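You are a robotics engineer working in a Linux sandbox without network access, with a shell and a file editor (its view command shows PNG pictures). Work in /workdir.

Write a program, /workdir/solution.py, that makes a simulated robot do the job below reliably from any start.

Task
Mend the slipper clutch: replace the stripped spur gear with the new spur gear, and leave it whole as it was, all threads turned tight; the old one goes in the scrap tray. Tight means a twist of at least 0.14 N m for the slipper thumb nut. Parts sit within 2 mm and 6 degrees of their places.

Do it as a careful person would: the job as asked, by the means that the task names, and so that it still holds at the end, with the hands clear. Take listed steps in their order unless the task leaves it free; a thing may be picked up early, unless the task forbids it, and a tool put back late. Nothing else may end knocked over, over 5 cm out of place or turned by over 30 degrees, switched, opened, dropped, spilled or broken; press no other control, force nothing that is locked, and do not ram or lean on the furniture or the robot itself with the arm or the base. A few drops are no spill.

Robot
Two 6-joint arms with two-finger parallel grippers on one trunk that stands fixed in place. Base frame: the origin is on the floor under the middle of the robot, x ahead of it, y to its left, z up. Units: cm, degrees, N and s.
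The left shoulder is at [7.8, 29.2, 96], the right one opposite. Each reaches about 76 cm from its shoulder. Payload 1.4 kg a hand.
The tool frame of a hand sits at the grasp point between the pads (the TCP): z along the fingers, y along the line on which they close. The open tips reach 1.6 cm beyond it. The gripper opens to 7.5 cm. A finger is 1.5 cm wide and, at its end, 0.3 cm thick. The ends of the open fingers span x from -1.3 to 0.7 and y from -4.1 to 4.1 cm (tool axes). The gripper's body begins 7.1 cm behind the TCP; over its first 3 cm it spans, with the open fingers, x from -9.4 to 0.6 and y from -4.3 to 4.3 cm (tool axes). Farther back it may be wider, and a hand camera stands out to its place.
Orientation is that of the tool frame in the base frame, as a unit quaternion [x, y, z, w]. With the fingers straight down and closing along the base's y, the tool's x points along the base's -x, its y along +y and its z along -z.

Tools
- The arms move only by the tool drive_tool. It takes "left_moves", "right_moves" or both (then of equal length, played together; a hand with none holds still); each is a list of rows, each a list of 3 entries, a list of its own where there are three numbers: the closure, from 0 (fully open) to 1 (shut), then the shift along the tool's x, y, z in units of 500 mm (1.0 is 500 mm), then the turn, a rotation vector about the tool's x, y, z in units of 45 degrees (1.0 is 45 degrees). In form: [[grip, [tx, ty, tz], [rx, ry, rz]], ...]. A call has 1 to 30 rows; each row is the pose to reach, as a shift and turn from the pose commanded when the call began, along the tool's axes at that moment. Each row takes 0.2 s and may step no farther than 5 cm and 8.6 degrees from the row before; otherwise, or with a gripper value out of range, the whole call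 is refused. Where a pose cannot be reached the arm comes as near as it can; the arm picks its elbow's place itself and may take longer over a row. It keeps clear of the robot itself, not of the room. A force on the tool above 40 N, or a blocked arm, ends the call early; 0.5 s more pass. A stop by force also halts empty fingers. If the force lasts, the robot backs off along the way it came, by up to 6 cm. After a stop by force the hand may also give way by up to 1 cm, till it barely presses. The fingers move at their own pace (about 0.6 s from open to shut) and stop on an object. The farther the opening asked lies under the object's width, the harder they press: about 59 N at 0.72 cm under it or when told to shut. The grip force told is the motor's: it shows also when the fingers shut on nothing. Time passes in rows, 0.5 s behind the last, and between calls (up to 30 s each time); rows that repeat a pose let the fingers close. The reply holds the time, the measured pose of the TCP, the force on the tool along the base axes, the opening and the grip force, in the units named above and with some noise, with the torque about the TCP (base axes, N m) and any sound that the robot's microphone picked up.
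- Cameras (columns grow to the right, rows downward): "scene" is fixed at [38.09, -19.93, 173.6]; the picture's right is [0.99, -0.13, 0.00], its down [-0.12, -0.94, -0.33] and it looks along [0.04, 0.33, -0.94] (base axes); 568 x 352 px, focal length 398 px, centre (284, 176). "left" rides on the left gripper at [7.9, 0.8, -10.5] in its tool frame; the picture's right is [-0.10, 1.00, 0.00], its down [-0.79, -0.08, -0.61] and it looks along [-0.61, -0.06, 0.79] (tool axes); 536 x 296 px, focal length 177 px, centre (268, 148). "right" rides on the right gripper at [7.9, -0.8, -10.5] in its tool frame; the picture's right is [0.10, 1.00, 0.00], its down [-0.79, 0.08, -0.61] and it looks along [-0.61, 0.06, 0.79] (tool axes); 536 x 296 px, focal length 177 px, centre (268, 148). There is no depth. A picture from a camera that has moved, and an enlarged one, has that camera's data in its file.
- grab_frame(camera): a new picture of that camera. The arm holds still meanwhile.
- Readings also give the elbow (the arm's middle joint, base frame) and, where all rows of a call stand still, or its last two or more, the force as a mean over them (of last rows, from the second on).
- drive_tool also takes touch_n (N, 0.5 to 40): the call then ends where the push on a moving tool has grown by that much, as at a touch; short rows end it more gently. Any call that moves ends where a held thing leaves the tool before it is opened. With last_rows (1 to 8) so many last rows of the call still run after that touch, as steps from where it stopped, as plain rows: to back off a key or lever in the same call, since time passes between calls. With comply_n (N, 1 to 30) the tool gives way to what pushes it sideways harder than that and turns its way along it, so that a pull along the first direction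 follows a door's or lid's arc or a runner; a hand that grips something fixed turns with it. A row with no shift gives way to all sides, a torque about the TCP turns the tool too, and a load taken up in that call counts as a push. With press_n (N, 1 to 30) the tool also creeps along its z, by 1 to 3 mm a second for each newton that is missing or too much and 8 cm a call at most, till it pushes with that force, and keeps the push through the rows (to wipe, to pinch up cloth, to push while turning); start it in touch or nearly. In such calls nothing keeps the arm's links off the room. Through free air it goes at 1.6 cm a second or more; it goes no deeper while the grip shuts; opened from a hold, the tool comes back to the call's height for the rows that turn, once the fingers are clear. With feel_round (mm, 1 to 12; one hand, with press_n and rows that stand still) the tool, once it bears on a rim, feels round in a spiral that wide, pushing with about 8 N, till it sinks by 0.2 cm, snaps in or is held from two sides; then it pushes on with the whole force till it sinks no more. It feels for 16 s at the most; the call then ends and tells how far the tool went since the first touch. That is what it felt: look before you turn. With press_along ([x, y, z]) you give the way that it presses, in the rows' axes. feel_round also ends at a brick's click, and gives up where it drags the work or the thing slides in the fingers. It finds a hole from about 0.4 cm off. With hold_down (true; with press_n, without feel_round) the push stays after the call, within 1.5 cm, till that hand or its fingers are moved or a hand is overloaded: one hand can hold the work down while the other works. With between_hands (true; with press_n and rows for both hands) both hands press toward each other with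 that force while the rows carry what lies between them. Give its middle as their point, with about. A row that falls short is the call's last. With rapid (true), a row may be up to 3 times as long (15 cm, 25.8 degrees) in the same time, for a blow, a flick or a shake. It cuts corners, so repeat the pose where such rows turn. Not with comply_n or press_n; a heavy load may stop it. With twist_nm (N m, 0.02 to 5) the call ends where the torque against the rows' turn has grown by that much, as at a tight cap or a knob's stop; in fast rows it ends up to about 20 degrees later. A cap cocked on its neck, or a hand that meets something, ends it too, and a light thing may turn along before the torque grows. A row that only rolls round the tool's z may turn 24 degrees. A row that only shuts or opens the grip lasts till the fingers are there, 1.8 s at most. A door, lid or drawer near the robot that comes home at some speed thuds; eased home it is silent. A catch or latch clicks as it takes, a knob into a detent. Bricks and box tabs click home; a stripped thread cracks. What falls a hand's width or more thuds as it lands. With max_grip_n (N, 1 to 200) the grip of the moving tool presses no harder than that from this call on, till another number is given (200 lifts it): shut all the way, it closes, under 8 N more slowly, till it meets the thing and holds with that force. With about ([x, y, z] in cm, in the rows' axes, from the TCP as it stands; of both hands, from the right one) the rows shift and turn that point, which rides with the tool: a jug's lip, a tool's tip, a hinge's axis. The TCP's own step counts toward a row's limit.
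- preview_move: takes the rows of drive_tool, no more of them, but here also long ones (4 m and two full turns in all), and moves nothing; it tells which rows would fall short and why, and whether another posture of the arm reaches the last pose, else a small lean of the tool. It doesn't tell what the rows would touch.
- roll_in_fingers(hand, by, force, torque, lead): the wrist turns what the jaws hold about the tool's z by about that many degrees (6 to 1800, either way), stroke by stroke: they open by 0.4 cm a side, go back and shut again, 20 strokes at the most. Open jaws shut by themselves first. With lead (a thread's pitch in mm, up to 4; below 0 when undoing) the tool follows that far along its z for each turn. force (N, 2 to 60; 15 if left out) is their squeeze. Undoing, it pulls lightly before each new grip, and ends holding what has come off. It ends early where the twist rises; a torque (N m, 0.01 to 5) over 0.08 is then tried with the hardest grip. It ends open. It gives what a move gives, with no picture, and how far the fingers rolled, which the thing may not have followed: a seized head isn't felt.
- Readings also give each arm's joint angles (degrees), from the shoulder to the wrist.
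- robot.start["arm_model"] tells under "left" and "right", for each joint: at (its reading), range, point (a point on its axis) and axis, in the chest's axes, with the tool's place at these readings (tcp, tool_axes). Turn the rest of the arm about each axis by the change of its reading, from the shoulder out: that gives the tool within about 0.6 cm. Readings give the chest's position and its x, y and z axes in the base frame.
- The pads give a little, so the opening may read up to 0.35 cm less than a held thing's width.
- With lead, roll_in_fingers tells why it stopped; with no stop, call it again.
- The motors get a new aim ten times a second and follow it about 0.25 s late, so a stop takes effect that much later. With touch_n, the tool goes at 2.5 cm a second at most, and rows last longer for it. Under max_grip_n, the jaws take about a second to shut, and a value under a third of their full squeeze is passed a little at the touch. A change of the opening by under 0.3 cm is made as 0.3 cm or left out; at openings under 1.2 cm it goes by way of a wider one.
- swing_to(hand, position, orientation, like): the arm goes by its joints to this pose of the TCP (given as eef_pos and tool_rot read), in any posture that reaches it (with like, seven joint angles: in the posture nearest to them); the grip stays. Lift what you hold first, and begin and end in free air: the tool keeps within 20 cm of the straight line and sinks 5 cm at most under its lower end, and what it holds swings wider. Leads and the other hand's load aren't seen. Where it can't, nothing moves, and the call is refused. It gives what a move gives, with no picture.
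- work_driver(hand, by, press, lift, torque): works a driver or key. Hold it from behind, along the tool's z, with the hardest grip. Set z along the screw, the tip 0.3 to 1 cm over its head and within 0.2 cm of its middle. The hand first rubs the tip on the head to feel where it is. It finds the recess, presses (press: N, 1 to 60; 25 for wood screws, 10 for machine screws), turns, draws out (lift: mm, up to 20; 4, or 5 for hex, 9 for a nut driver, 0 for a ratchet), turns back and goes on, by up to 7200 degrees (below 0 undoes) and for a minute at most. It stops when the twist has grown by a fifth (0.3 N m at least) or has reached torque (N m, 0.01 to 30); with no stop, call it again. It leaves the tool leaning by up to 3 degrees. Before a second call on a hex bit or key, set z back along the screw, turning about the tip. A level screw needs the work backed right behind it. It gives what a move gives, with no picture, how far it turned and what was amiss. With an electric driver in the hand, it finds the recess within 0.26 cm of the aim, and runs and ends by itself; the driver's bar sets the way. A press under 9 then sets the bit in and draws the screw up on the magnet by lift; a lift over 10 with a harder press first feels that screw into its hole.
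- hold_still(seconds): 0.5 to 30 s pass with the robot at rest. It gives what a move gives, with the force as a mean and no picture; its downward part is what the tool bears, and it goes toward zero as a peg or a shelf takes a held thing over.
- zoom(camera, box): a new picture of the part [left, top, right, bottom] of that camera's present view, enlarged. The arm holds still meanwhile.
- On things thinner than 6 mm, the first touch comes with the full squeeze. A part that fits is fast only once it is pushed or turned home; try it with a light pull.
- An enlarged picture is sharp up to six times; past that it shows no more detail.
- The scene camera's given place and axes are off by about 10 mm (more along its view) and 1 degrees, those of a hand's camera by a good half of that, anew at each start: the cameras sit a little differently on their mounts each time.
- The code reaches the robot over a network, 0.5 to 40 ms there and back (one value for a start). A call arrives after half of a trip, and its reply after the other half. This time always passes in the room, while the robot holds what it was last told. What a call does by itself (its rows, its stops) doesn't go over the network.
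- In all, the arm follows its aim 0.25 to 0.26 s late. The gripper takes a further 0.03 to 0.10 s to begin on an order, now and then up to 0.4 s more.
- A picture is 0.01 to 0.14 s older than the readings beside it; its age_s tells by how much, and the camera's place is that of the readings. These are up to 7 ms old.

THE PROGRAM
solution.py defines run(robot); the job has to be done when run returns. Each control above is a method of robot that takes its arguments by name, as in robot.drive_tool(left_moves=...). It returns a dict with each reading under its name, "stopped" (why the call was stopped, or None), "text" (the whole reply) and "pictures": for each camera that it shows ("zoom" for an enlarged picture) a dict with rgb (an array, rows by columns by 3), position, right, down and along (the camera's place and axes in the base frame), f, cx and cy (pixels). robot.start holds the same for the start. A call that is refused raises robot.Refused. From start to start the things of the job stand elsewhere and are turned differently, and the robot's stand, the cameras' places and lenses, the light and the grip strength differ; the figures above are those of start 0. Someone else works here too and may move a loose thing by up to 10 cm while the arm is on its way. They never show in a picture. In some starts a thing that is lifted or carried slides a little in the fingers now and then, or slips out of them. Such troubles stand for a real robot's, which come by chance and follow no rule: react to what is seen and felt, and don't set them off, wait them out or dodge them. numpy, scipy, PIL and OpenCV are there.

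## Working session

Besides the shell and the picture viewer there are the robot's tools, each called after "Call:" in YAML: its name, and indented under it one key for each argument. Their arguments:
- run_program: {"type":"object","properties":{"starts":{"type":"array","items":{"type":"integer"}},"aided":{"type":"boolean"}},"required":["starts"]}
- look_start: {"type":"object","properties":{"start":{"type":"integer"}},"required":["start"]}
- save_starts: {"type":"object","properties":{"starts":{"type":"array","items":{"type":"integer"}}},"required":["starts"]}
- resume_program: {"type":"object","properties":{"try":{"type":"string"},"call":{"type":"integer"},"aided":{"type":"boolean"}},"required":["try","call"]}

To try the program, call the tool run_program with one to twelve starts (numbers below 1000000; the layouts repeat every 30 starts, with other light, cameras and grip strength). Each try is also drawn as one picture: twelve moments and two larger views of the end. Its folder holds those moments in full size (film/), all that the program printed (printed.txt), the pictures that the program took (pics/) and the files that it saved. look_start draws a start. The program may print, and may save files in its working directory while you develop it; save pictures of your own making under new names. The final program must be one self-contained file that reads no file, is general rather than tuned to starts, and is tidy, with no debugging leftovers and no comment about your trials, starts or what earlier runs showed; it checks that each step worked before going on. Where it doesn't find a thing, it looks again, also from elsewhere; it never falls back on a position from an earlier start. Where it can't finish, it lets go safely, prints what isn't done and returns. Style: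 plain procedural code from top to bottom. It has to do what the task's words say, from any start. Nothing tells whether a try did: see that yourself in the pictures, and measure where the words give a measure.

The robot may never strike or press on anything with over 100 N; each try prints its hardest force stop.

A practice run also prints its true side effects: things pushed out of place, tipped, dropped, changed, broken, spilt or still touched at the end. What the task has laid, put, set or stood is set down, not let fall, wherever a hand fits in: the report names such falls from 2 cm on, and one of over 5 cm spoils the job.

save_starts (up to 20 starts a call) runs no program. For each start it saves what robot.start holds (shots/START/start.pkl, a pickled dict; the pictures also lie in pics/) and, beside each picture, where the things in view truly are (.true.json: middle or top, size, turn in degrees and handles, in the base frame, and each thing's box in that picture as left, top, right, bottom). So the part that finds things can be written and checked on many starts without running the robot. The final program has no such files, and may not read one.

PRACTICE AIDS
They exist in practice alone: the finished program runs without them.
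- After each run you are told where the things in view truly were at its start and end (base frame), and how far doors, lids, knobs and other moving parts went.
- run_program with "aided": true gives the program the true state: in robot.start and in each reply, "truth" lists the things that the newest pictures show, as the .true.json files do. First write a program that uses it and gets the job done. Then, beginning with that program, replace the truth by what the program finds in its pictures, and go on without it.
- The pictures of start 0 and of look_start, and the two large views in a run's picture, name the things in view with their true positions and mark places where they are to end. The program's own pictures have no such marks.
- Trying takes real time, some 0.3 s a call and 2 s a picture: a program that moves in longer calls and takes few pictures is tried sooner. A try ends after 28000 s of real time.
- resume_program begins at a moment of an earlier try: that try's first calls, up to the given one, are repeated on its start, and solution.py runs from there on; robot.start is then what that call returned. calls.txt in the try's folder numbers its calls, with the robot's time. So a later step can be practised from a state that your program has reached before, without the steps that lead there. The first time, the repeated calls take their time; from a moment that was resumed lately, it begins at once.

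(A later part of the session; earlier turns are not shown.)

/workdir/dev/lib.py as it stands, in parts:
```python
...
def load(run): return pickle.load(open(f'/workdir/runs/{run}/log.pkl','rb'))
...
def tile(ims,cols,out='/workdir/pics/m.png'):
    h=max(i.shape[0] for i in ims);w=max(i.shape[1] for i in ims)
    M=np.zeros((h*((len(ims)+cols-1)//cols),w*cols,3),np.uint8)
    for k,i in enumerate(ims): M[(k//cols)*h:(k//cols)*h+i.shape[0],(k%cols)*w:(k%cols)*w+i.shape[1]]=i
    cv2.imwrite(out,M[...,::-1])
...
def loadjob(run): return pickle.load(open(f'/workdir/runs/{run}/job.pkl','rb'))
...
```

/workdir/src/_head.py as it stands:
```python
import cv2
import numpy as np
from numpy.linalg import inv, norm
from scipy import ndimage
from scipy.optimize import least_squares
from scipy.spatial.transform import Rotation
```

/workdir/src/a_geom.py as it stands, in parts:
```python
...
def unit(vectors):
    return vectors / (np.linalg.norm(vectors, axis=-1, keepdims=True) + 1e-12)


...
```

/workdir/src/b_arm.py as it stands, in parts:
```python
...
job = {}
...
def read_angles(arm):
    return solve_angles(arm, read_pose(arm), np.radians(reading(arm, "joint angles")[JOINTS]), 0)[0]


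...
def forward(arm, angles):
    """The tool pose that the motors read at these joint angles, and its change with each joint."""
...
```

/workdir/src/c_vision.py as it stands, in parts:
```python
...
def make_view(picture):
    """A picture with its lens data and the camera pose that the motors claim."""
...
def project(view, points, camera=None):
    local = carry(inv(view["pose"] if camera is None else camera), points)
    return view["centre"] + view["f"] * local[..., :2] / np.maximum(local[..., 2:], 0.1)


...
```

```bash
cd /workdir && cat > /tmp/v.py <<'E'
exec(open('/workdir/dev/lib.py').read())
B=[(-6.7,1,0,3.5,3.5,3.5,4.3),(-6.7,1,0,.6,.6,.6,5.2),(-10,1,0,.7,.7,.7,4.3),(-3.6,1,0,.7,3.5,.7,4.3),(-1.5,1,0,3,2.3,1,4.3),(1.8,1,0,4.0,2.4,1.8,5.4),(3.5,1,0,.9,.9,.9,7.5)]
def outline(b,z):
    x,y,_,l,w,r,top=b;a=np.linspace(0,2*np.pi,60)
    return np.c_[x+np.sign(np.cos(a))*(l-r)+r*np.cos(a),y+np.sign(np.sin(a))*(w-r)+r*np.sin(a),z+0*a]
ims=[]
for run in ('020_start22','020_start25','020_start18'):
    L=load(run);J=loadjob(run)
    ks=[k for k in J['views'] if L[k][0]=='grab_frame']
    print(run,[(k,J['views'][k]['pose'][:3,3].round().tolist()) for k in ks])
    for k in ks[1:][:4 if run=='020_start22' else 1]:
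        v=make_view(L[k][2]['pictures']['left']);v.update(J['views'][k])
        c=project(v,[-2,1,3]);sc=5
        im=cv2.resize(v['rgb'],None,fx=sc,fy=sc,interpolation=cv2.INTER_CUBIC)
        for b in B:
            cv2.polylines(im,[(project(v,outline(b,b[6]))*sc).astype(np.int32)],True,(255,255,0),1)
            if b[6]<4.4 or b[6]==5.4: cv2.polylines(im,[(project(v,outline(b,0))*sc).astype(np.int32)],True,(255,0,255),1)
        x,y=np.clip((c*sc-[250,330]).astype(int),0,None)
        ims.append(im[y:y+620,x:x+500])
tile(ims,3)
job.update(loadjob('020_start10'));A=job['left']
for j3 in (5,10,14,20,25,30,40,130,135,144):
    p=[forward(A,np.radians([0,j2,j3,0,90,0]))[0][:3,3] for j2 in (0,)];print(j3,norm(p[0]-A['points'][1]),end=' | ')
E
python3 /tmp/v.py
```

```text
020_start22 [(8, [25.0, 20.0, 34.0]), (11, [24.0, 11.0, 34.0]), (14, [24.0, 26.0, 34.0]), (19, [-14.0, -11.0, 27.0]), (129, [-15.0, -11.0, 27.0]), (133, [-10.0, -11.0, 27.0]), (137, [-29.0, -14.0, 27.0]), (141, [-8.0, -6.0, 27.0]), (145, [-25.0, -8.0, 27.0]), (205, [4.0, -11.0, 16.0]), (337, [-15.0, -11.0, 27.0]), (341, [-10.0, -11.0, 27.0]), (345, [-29.0, -14.0, 27.0]), (349, [-8.0, -6.0, 27.0]), (353, [-26.0, -8.0, 27.0])]
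020_start25 [(8, [26.0, 19.0, 34.0]), (13, [-14.0, -11.0, 27.0]), (172, [4.0, -6.0, 11.0]), (176, [3.0, -6.0, 11.0])]
020_start18 [(8, [25.0, 20.0, 35.0]), (13, [-15.0, -5.0, 27.0])]
5 74.94170337091192 | 10 74.81063879955144 | 14 74.61227965765043 | 20 74.15963134461192 | 25 73.64126203014412 | 30 72.99589193436404 | 40 71.33079978019667 | 130 38.646325238600134 | 135 36.36363616373327 | 144 32.37527865172774 | 
```

View /workdir/pics/m.png

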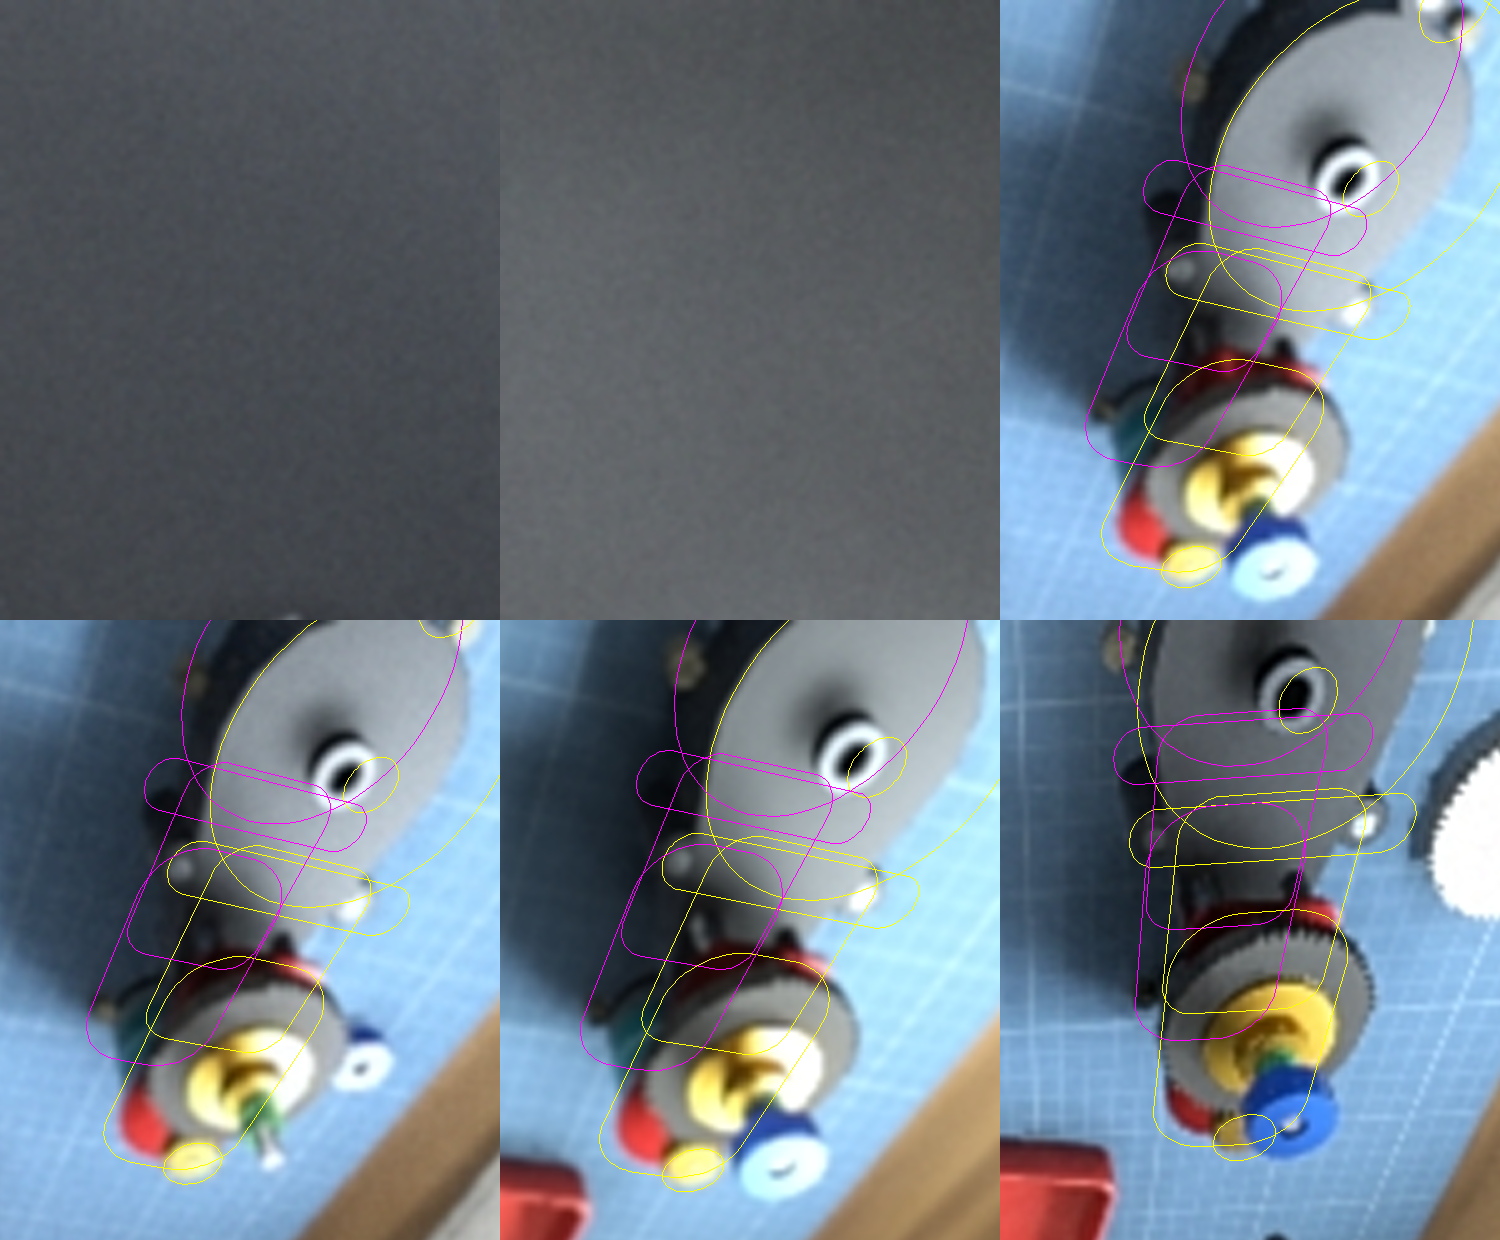

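```bash
cd /workdir && grep -v 'locate' runs/020_start25/notes.txt | sed -n '/put on the new/,/outer plate back/p' | cut -c1-170; grep -E 'loose|plunge' runs/020_start22/notes.txt | cut -c1-150; cat > /tmp/v.py <<'E'
exec(open('/workdir/dev/lib.py').read())
ims=[]
for run,ks in (('020_start22',(123,331,354)),('020_start25',(213,218,226))):
    L=load(run)
    for k in ks:
        while L[k][0]!='zoom': k+=1
        ims.append(L[k][2]['pictures']['zoom']['rgb'])
tile(ims,3)
E
python3 /tmp/v.py
python3 - <<'E'
exec(open('/workdir/dev/lib.py').read())
out=[]
for run in sorted(glob.glob('/workdir/runs/020_*'))+['/workdir/runs/019_start3']:
    L=load(run.split('/')[-1])
    for a,b in zip(L,L[1:]):
        if b[0]=='drive_tool' and b[1].get('max_grip_n')==20 and 'left_eef_pos' in a[2]:
            out.append(round(b[2]['left_eef_pos'][2]-a[2]['left_eef_pos'][2],2))
print(sorted(out))
E
```

```text
[185] t=330.3 ===== put on the new gear
[190] t=334.9 loose new gear [  1.676 -10.523   0.103] 0.1 0.98 <new gear [1.63, -10.54, 0.4] y14 t0>
[191] t=337.4 approach 0 [ 0.1    0.092 -0.045]
[192] t=339.1 closed new gear 5.2 <new gear [1.63, -10.54, 0.4] y14 t0>
[194] t=339.1 grip fit [-0.148  0.007 -0.001] 0.875
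[196] t=341.0 hold new gear [0.033 0.    1.889] slid 0.004 tipped 0.8 0.91 [  1.273 -10.478   2.771] <new gear [1.41, -10.61, 2.9] y13 t0>
[201] t=344.6 hold new gear [0.033 0.    1.889] slid 0.008 tipped 0.9 0.95 [-0.     0.725 13.098] <new gear [0.14, 0.85, 13.4] y38 t1>
[201] t=344.6 on shaft shaft [0.007 0.985 0.   ] 0.69 <shaft [-0.0, 0.99, 6.1] y-44 t0>
[203] t=346.6 approach 0 [0.245 0.026 0.069]
[206] t=349.4 approach 1 [ 0.261 -0.025  0.354]
[209] t=352.2 approach 2 [-0.052 -0.074 -0.137]
[211] t=354.2 plunge [0.201 0.034 0.07 ] [ 3.8 -1.   1.2] <new gear [0.35, 1.06, 11.1] y38 t1>
[213] t=359.0 plunge [ 0.213  0.012 -0.088] [0.7 0.2 1.4] <new gear [0.28, 0.99, 11.0] y38 t16>
[218] t=361.5 hold new gear [0.033 0.    1.889] slid 0.034 tipped 0.6 0.29 [-0.034  0.801 12.81 ] <new gear [-0.0, 0.85, 13.2] y38 t17>
[218] t=361.5 on shaft shaft [0.006 0.979 0.   ] 0.73 <shaft [-0.0, 0.99, 6.1] y-44 t0>
[220] t=363.3 approach 0 [ 0.107 -0.026  0.206]
[223] t=366.0 approach 1 [ 0.144 -0.048  0.017]
[226] t=369.0 approach 2 [ 0.072 -0.023  0.07 ]
[228] t=370.8 plunge [ 0.04  -0.047 -0.276] [ 5.5 -1.6  0.9] <new gear [0.14, 0.99, 10.8] y39 t17>
[230] t=375.6 plunge [ 0.001 -0.01  -0.513] [ 2.6 -1.1  0.7] <new gear [0.07, 1.06, 10.5] y38 t16>
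[232] t=383.3 seated new gear [-0.045  0.962  6.644] <new gear [-0.0, 0.99, 7.0] y37 t6> <trans [-2.4, 0.99, 5.3] y-45 t0>
[236] t=386.6 on shaft shaft [-0.021  0.981 -0.   ] 0.5 
[236] t=386.6 on shaft new gear [-0.029  0.969  6.501] 0.73 <new gear [-0.0, 0.99, 6.9] y37 t0>
[236] t=386.6 ===== put the outer plate back
[20] t=17.1 loose new gear [ -3.081 -11.482   0.001] 0.0 0.89 <new gear [-3.04, -11.53, 0.4] y-123 t0>
[123] t=259.5 loose nut [3.479 8.992 0.   ] 0.0 0.83 <nut [3.54, 9.05, 0.5] y20 t0>
[146] t=278.2 loose nut [ 3.469  9.021 -0.   ] 0.0 0.6 <nut [3.54, 9.05, 0.5] y20 t0>
[166] t=298.9 loose spring [  3.551 -10.491  -0.   ] 0.0 0.73 <spring [3.61, -10.54, 0.6] y-64 t0>
[188] t=322.1 loose plate [-4.066  8.82   0.   ] 0.0 0.52 <plate [-4.1, 8.77, 0.6] y-36 t0>
[213] t=348.2 loose old gear [ 15.393 -10.064   0.4  ] 0.0 0.67 <old gear [15.41, -10.04, 0.8] y-65 t0>
[218] t=352.1 loose new gear [ -3.114 -11.505   0.001] 0.0 0.92 <new gear [-3.04, -11.53, 0.4] y-123 t0>
[243] t=377.1 plunge [ 0.115 -0.194 -0.03 ] [ 1.8 -0.6  6. ] <new gear [0.14, 0.85, 11.1] y-105 t1>
[245] t=381.9 plunge [ 0.439  0.007 -0.021] [-1.1  0.2  1.5] <new gear [0.49, 1.06, 11.1] y-105 t0>
[260] t=393.3 plunge [-0.023 -0.04  -0.749] [ 0.9 -0.3  0.9] <new gear [0.0, 0.99, 10.4] y-105 t1>
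[270] t=405.8 loose plate [-4.087  8.777  0.   ] 0.0 0.59 <plate [-4.1, 8.77, 0.6] y-36 t0>
[291] t=424.0 plunge [-0.082 -0.067 -0.051] [3.1 0.9 8.1] <plate [-0.14, 0.85, 11.3] y-7 t0>
[293] t=428.8 plunge [-0.019 -0.025 -0.644] [-1.9  0.8 -0.7] <plate [0.0, 0.99, 10.8] y-13 t16>
[304] t=444.1 loose spring [  3.555 -10.493  -0.   ] 0.0 0.73 <spring [3.61, -10.54, 0.6] y-64 t0>
[321] t=460.7 plunge [-0.012  0.054 -0.833] [-0.3 -0.7  1.9] <spring [0.07, 1.06, 10.5] y-47 t0>
[331] t=471.1 loose nut [ 3.092  8.542 -0.   ] 0.0 0.06 <nut [-1.2, 6.58, 0.5] y19 t0>
[354] t=489.1 loose nut [-1.231  6.554 -0.   ] 0.0 0.68 <nut [-1.2, 6.58, 0.5] y19 t0>
[-0.49, -0.43, -0.33, -0.33, -0.27, -0.27, -0.26, -0.2, -0.2, -0.19, -0.18, -0.18, -0.18, -0.18, -0.16, -0.16, -0.15, -0.15, -0.15, -0.15, -0.14, -0.09, -0.08, -0.07, -0.07, -0.05, -0.05, -0.04, -0.04, -0.03, -0.03, -0.03, -0.03, 0.01, 0.01, 0.05, 0.07]
```

View /workdir/pics/m.png

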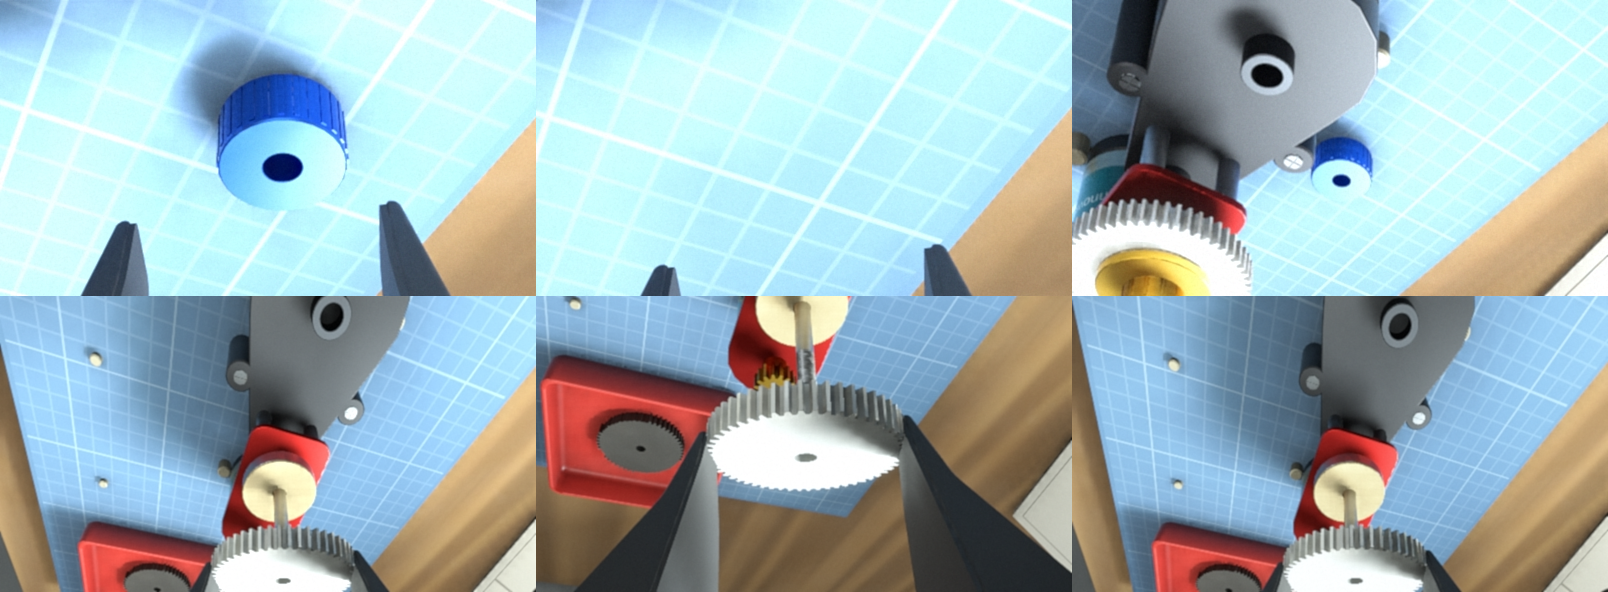

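```bash
cd /workdir && cat > /tmp/v.py <<'E'
exec(open('/workdir/dev/lib.py').read())
L=load('016_start3')
for n,k,r in L[1:]:
    if 'feel_round' in k: print(r['stopped'],[l for l in r['text'].split('\n') if not l.startswith(('left_','right_','chest'))][:5])
rows=[]
for run in sorted(glob.glob('/workdir/runs/020_*'))+['/workdir/runs/019_start3']:
    J=loadjob(run.split('/')[-1]);job.update(J);A=J['left']
    for side,path,aims,got,stopped in J['moves']:
        if side!='left' or stopped: continue
        path=np.array(path);p0,_=forward(A,path[0]);p1,sl=forward(A,path[-1])
        d=p1[:3,3]-p0[:3,3]
        if norm(d[:2])<0.8 and 0.9<abs(d[2])<5 and abs(path[-1][5]-path[0][5])<0.1:
            r=norm((p1[:3,3]-A['points'][0])[:2]);rad=unit((p1[:3,3]-A['points'][0])*[1,1,0]);e=forward(A,got)[0][:3,3]-p1[:3,3]
            rows.append(np.r_[d[2],r,np.degrees(path[-1]-path[0]),np.degrees(aims[-1]-got),e@rad,np.cross(rad,e)[2],e[2]])
o=np.array(rows)
for sg in (-1,1):
  for lo,hi in ((25,38),(38,45),(45,70)):
    m=(o[:,0]*sg>0)&(o[:,1]>lo)&(o[:,1]<hi)
    print(sg,lo,m.sum(),'dq',o[m,2:8].mean(0).round(1),'lag',np.median(o[m,8:14],0).round(2),'sd',o[m,8:14].std(0).round(2),'err',np.median(o[m,14:],0).round(2),o[m,14:].std(0).round(2))
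E
python3 /tmp/v.py
```

```text
None ['t: 466.9', "left joints allow a turn about the tool's z of: [100.0, -140.0]", 'the left tool went since the first touch: [0.04, 0.02, -0.01]']
-1 25 33 dq [ 0.   2.3  2.4 -5.  -0.  -0.1] lag [ 0.03  0.63  0.63 -0.81 -0.32 -0.33] sd [0.24 0.36 0.24 0.62 0.47 0.28] err [-0.09 -0.05 -0.12] [0.16 0.1  0.14]
-1 38 39 dq [-0.   1.8  2.2 -4.3 -0.1 -0. ] lag [-0.07  0.86  0.52 -0.71 -0.36 -0.18] sd [0.2  0.39 0.51 0.72 0.51 0.34] err [-0.05 -0.02 -0.08] [0.11 0.1  0.39]
-1 45 62 dq [ 0.   0.5  3.9 -4.6 -0.   0. ] lag [ 0.06  0.77  0.52 -0.81 -0.27  0.14] sd [0.19 0.85 0.51 0.45 0.44 0.3 ] err [-0.12 -0.01  0.02] [0.07 0.12 0.23]
1 25 33 dq [-0.1 -2.9 -2.4  5.1 -0.  -0.1] lag [-0.15 -1.03 -0.71  0.56 -0.36 -0.24] sd [0.13 0.2  0.24 0.29 0.41 0.19] err [-0.13  0.06 -0.14] [0.09 0.09 0.12]
1 38 37 dq [-0.  -2.2 -2.6  4.7 -0.  -0. ] lag [-0.13 -1.03 -0.68  0.66 -0.2  -0.19] sd [0.16 0.24 0.34 0.26 0.41 0.25] err [-0.08  0.09 -0.19] [0.09 0.09 0.09]
1 45 59 dq [-0.  -0.5 -4.3  4.6 -0.  -0. ] lag [-0.14 -0.59 -0.75  0.59 -0.19 -0.22] sd [0.13 0.85 0.58 0.44 0.39 0.22] err [-0.08  0.11 -0.21] [0.09 0.13 0.22]
```

```bash
cd /workdir && cat > /tmp/v.py <<'E'
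exec(open('/workdir/dev/lib.py').read())
n=0
for run in ('020_start25','020_start18','019_start3'):
    L=load(run);J=loadjob(run);job.update(J);A=J['left']
    def ang(r): job['readings']=r;return np.degrees(read_angles(A))
    for i in range(1,len(L)-3):
        if L[i][0]=='drive_tool' and len(L[i][1].get('left_moves',[]))>2 and 'twist_nm' not in L[i][1] and i>90:
            j=i+1;s=''
            while j<len(L) and (L[j][0]=='zoom' or (L[j][0]=='drive_tool' and len(L[j][1].get('left_moves',[]))==1)):
                if 'left_eef_pos' in L[j][2] and L[j][0]=='drive_tool' and L[j][1].get('max_grip_n')==20 or (L[j][0]=='zoom' and j==i+2 and n%3==0 and 'left_eef_pos' in L[j][2]):
                    s+=f" {L[j][0][:4]} dt={L[j][2]['t']-L[i][2]['t']:.1f} {np.round(ang(L[j][2])-ang(L[i][2]),2)}"
                j+=1
            n+=1
            if s and n<330: print(i,s)
    print([k for k in L[100][2] if 'left' in k] if L[100][0]=='zoom' else '')
E
python3 /tmp/v.py | head -50
```

```text
103  driv dt=2.0 [ 0.11 -0.1   0.33 -0.23 -0.03 -0.34]
123  driv dt=1.9 [ 0.1   0.02  0.29 -0.35 -0.21  0.01]
143  driv dt=1.7 [-0.02 -0.12  0.64 -0.63  0.03  0.08]
163  driv dt=1.7 [ 0.02  0.09  0.96 -1.13  0.14 -0.02]
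191  driv dt=1.7 [ 0.   -0.01  0.09 -0.09 -0.02 -0.15]
242  driv dt=1.8 [-0.1   0.14 -0.2   0.28 -0.1   0.26]
272  driv dt=1.9 [ 0.13  0.36  0.23 -0.46  0.27  0.21]
317  driv dt=1.9 [ 0.04  0.07  0.03 -0.06  0.12  0.03]
[]
107  driv dt=2.0 [ 0.05 -0.33  0.69 -0.81 -0.2   0.03]
131  driv dt=2.2 [ 0.14  0.13  0.88 -0.94 -0.13  0.01]
142  driv dt=2.0 [-0.04 -0.11  0.8  -0.87 -0.18 -0.02]
162  driv dt=1.7 [-0.05  0.2   0.09 -0.14  0.06 -0.06]
182  driv dt=1.8 [-0.12  0.04  0.14 -0.21 -0.08  0.27]

103  driv dt=1.9 [ 0.16  0.18  0.54 -0.71  0.01 -0.08]
123  driv dt=1.9 [-0.05  0.1   0.29 -0.33 -0.22  0.22]
145  driv dt=1.7 [-0.11 -0.03  0.28 -0.36  0.    0.01]
165  driv dt=1.7 [-0.04  0.24  0.35 -0.69  0.14  0.05]
194  driv dt=1.7 [-0.35  0.02  0.22 -0.37 -0.08 -0.48]
228  driv dt=1.8 [ 0.08  0.03  0.36 -0.6   0.05 -0.18]
261  driv dt=1.9 [-0.04  0.12  0.24 -0.21 -0.14 -0.29]
292  driv dt=1.9 [-0.06  0.06 -0.13  0.11  0.1  -0.06]
[]
```

```bash
cd /workdir && wc -l src/* && cat src/_head.py src/a_geom.py src/b_arm.py
```

```text
    7 src/_head.py
   49 src/a_geom.py
  201 src/b_arm.py
  217 src/c_vision.py
   89 src/d_look.py
  118 src/e_parts.py
  174 src/f_room.py
  256 src/g_find.py
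  205 src/h_handle.py
  230 src/i_clutch.py
  118 src/j_run.py
 1664 total
import cv2
import numpy as np
from numpy.linalg import inv, norm
from scipy import ndimage
from scipy.optimize import least_squares
from scipy.spatial.transform import Rotation

# ---------------------------------------------------------------- geometry

def turn(vector):
    """Rotation matrix of a rotation vector (radians)."""
    return cv2.Rodrigues(np.asarray(vector, float))[0]


def turn_vector(matrix):
    return Rotation.from_matrix(matrix).as_rotvec()


def yaw_matrix(degrees):
    return turn([0, 0, np.radians(degrees)])


def frame(position=(0, 0, 0), rotation=np.eye(3)):
    pose = np.eye(4)
    pose[:3, :3] = rotation
    pose[:3, 3] = position
    return pose


def carry(pose, points):
    """Points of a frame, seen from the frame in which its pose is given."""
    return np.asarray(points, float) @ pose[:3, :3].T + pose[:3, 3]


def nudged(pose, step):
    """A pose shifted by step[:3] and turned about its own origin by step[3:]."""
    return frame(pose[:3, 3] + step[:3], turn(step[3:]) @ pose[:3, :3])


def gap(goal, pose):
    """The step that leads from pose to goal."""
    return np.r_[goal[:3, 3] - pose[:3, 3], turn_vector(goal[:3, :3] @ pose[:3, :3].T)]


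def wrap(value, period):
    return (value + period / 2) % period - period / 2


def unit(vectors):
    return vectors / (np.linalg.norm(vectors, axis=-1, keepdims=True) + 1e-12)


def bearing(vector):
    return np.degrees(np.arctan2(vector[1], vector[0]))



# ---------------------------------------------------------------- the arms
# Poses are true tool poses in the mat frame: origin in the middle of the mat's top, x from the
# gearbox toward the motor, z up. The motors read a little off; the offset is learnt from pictures.

JOINTS = [0, 1, 3, 4, 5, 6]
FRICTION = np.radians([0.3, 1.0, 0.35, 0.4, 0.6, 0.35])
FULL_OPENING = 7.5
DOUBTS = np.r_[[0.03] * 6, [0.02] * 4, [0.5] * 3, [0.02] * 3, [2.0] * 3, 0.01, 0.01, 0.06]
PLAY = np.radians([0.18, 0.05, 0.05, 0.08, 0.1, 0.1])

job = {}


def call(name, **arguments):
    reply = getattr(job["robot"], name)(**arguments)
    job["readings"].update(reply)
    return reply


def reading(arm, name):
    return np.array(job["readings"][arm["side"] + "_" + name], float)


def finger_gap(arm):
    return float(reading(arm, "gripper_width"))


def read_pose(arm):
    return frame(reading(arm, "eef_pos"), Rotation.from_quat(reading(arm, "tool_rot")).as_matrix())


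def read_angles(arm):
    return solve_angles(arm, read_pose(arm), np.radians(reading(arm, "joint angles")[JOINTS]), 0)[0]


def forget_offsets(arm):
    arm.update(offsets=np.zeros(len(DOUBTS) + 6), spread=np.diag(np.r_[DOUBTS, PLAY] ** 2))


def make_arm(side):
    start = job["robot"].start
    model = start["arm_model"][side]
    chest = frame(start["chest position"], np.array(start["chest axes"], float).T)
    u, _, vt = np.linalg.svd(np.array(model["tool_axes"], float).T)
    arm = {"side": side, "axes": unit(np.array(model["axis"], float)[JOINTS]) @ chest[:3, :3].T,
           "points": carry(chest, np.array(model["point"])[JOINTS]), "zero": np.radians(model["at"])[JOINTS],
           "limits": np.radians(model["range"])[JOINTS].T, "tool": chest @ frame(model["tcp"], u @ vt),
           "opening": FULL_OPENING, "holds": None, "calibrated": False}
    forget_offsets(arm)
    arm["aim"] = read_angles(arm)
    arm["lens"] = make_view(start["pictures"][side])
    arm["eye"] = inv(read_pose(arm)) @ arm["lens"]["claimed"]
    return arm


def forward(arm, angles):
    """The tool pose that the motors read at these joint angles, and its change with each joint."""
    link, axes, points = frame(), [], []
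    for axis, point, change in zip(arm["axes"], arm["points"], angles - arm["zero"]):
        axes.append(link[:3, :3] @ axis)
        points.append(carry(link, point))
        rotation = turn(axis * change)
        link = link @ frame(point - rotation @ point, rotation)
    pose = link @ arm["tool"]
    return pose, np.hstack([np.cross(axes, pose[:3, 3] - points), axes]).T


def offset_terms(pose, slopes):
    """How joint offsets, sag, the hand's seat, the mat's place and joint play shift the tool."""
    terms = np.zeros((6, len(DOUBTS) + 6))
    terms[:, :6] = terms[:, 22:] = slopes
    terms[:, 6:10] = slopes[:, 1:5] * slopes[2, 1:5] / 30
    terms[:3, 10:13] = terms[3:, 13:16] = pose[:3, :3]
    terms[:, 16:22] = np.eye(6)
    terms[:3, 19:22] = np.cross(np.eye(3), pose[:3, 3] - job["mat"][:3, 3]).T
    return terms


def true_pose(arm, angles=None):
    pose, slopes = forward(arm, read_angles(arm) if angles is None else angles)
    return inv(job["mat"]) @ nudged(pose, offset_terms(pose, slopes) @ arm["offsets"])


def learn_offsets(arm, seen):
    """Kalman update of the offsets with a tool pose that a picture gave."""
    pose, slopes = forward(arm, read_angles(arm))
    terms, spread = offset_terms(pose, slopes), arm["spread"]
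    spread[22:], spread[:, 22:] = 0, 0
    spread += np.diag(np.r_[0.01 * DOUBTS, PLAY] ** 2)
    arm["offsets"][22:] = 0
    noise = np.diag(np.r_[[0.015] * 3, [0.001] * 3] ** 2)
    gain = spread @ terms.T @ inv(terms @ spread @ terms.T + noise)
    arm["offsets"] += gain @ (gap(job["mat"] @ seen, pose) - terms @ arm["offsets"])
    arm["spread"] = spread - gain @ terms @ spread


def solve_angles(arm, goal, angles, corrected=1):
    """Joint angles for a pose in the base frame, and whether they reach it."""
    for _ in range(25):
        pose, slopes = forward(arm, angles)
        miss = gap(goal, nudged(pose, offset_terms(pose, slopes) @ arm["offsets"]) if corrected else pose)
        if norm(miss[:3]) + 20 * norm(miss[3:]) < 0.003:
            return angles, True
        step = np.linalg.solve(slopes.T @ slopes + 1e-5 * np.eye(6), slopes.T @ miss)
        angles = angles + step * min(1, 0.4 / np.abs(step).max())
    return angles, False


def joint_room(arm, angles):
    """Degrees left to the nearest joint limit."""
    return np.degrees(min((angles - arm["limits"][0]).min(), (arm["limits"][1] - angles).min()))


def hand_pose(place, heading, tilt):
    """Fingers down and closing level, leaning forward by tilt along this heading."""
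    return frame(place, yaw_matrix(heading) @ turn([0, -np.radians(tilt), 0]) @ np.diag([-1.0, 1, -1]))


def between(start, goal, step=2.5, turn_step=5.5):
    """Poses on the straight way from start (left out) to goal, slow at both ends."""
    way = gap(goal, start)
    count = int(np.ceil(max(norm(way[:3]) / step, np.degrees(norm(way[3:])) / turn_step, 1)))
    shares = np.array([0.4] + [1.0] * count + [0.4]) if count > 1 else np.ones(2)
    return [nudged(start, way * share) for share in np.cumsum(shares) / shares.sum()]


def joint_path(arm, poses):
    """The present joint angles and those of these poses, or None if one is out of reach."""
    path = [read_angles(arm)]
    for pose in poses:
        angles, reached = solve_angles(arm, job["mat"] @ pose, path[-1])
        if not reached or joint_room(arm, angles) < min(0.7, joint_room(arm, path[0]) - 0.3):
            return None
        path.append(angles)
    return path


def tool_row(arm, step):
    return [1 - arm["opening"] / FULL_OPENING, (step[:3, 3] / 50).tolist(),
            (np.degrees(turn_vector(step[:3, :3])) / 45).tolist()]


def send(arm, aims, **options):
    """Play rows of joint angles as tool rows, in as many calls as it takes. Tells why they were stopped."""
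    rows = [arm["aim"]]
    for aim in aims:
        way = gap(forward(arm, aim)[0], forward(arm, rows[-1])[0])
        parts = int(max(norm(way[:3]) / 4.6, np.degrees(norm(way[3:])) / 8.2)) + 1
        rows += list(np.linspace(rows[-1], aim, parts + 1)[1:])
    for first in range(1, len(rows), 30):
        origin = inv(forward(arm, arm["aim"])[0])
        moves = [tool_row(arm, origin @ forward(arm, aim)[0]) for aim in rows[first:first + 30]]
        reply = call("drive_tool", **{arm["side"] + "_moves": moves}, **options)
        arm["aim"] = rows[first:first + 30][-1]
        stopped = reply["stopped"] or next((key for key in reply if "out of reach" in key), None)
        if stopped:
            say("STOPPED", stopped) if "torque" not in stopped else None  #D
            arm["aim"] = read_angles(arm)
            return stopped
    return None


def check_stop(arm, stopped):
    """Raise a setback if the held part has left the fingers or the move was cut short."""
    if arm["holds"] and abs(finger_gap(arm) - WIDTHS[arm["holds"][0]]) > 0.4:
        job["dropped"], arm["holds"] = arm["holds"][0], None
        raise RuntimeError("the %s slipped out of the fingers" % job["dropped"])
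    if stopped:
        raise RuntimeError("the %s arm was stopped: %s" % (arm["side"], stopped))


def follow(arm, poses, **options):
    """Go through these poses, with each joint's aim ahead of it by its friction. Tells of a stop by twist."""
    path = joint_path(arm, poses)
    if path is None:
        raise RuntimeError("the %s arm cannot reach where it has to go" % arm["side"])
    lead, aims = np.clip(arm["aim"] - path[0], -FRICTION, FRICTION), []
    for before, angles in zip(path, path[1:]):
        lead = np.clip(lead + 30 * (angles - before), -FRICTION, FRICTION)
        aims.append(np.clip(angles + lead, arm["limits"][0] + 0.002, arm["limits"][1] - 0.002))
    stopped = send(arm, aims, **options)
    job.setdefault("moves", []).append((arm["side"], path, aims, read_angles(arm), stopped))  #D
    check_stop(arm, None if "twist_nm" in options else stopped)
    return stopped


def move(arm, goal, step=2.5):
    follow(arm, between(true_pose(arm), goal, step))


def shake(arm, goal, size=1.5, count=20):
    """Shake the joints free of their friction about the goal, ever more gently."""
    angles = solve_angles(arm, job["mat"] @ goal, read_angles(arm))[0]
    aims = [angles + FRICTION * size * (1 - k / count) * (-1) ** (k // 2) for k in range(count + 1)]
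    check_stop(arm, send(arm, aims))


def set_fingers(arm, opening, **options):
    arm["opening"] = float(np.clip(opening, 0, FULL_OPENING))
    send(arm, [arm["aim"]], **options)
```

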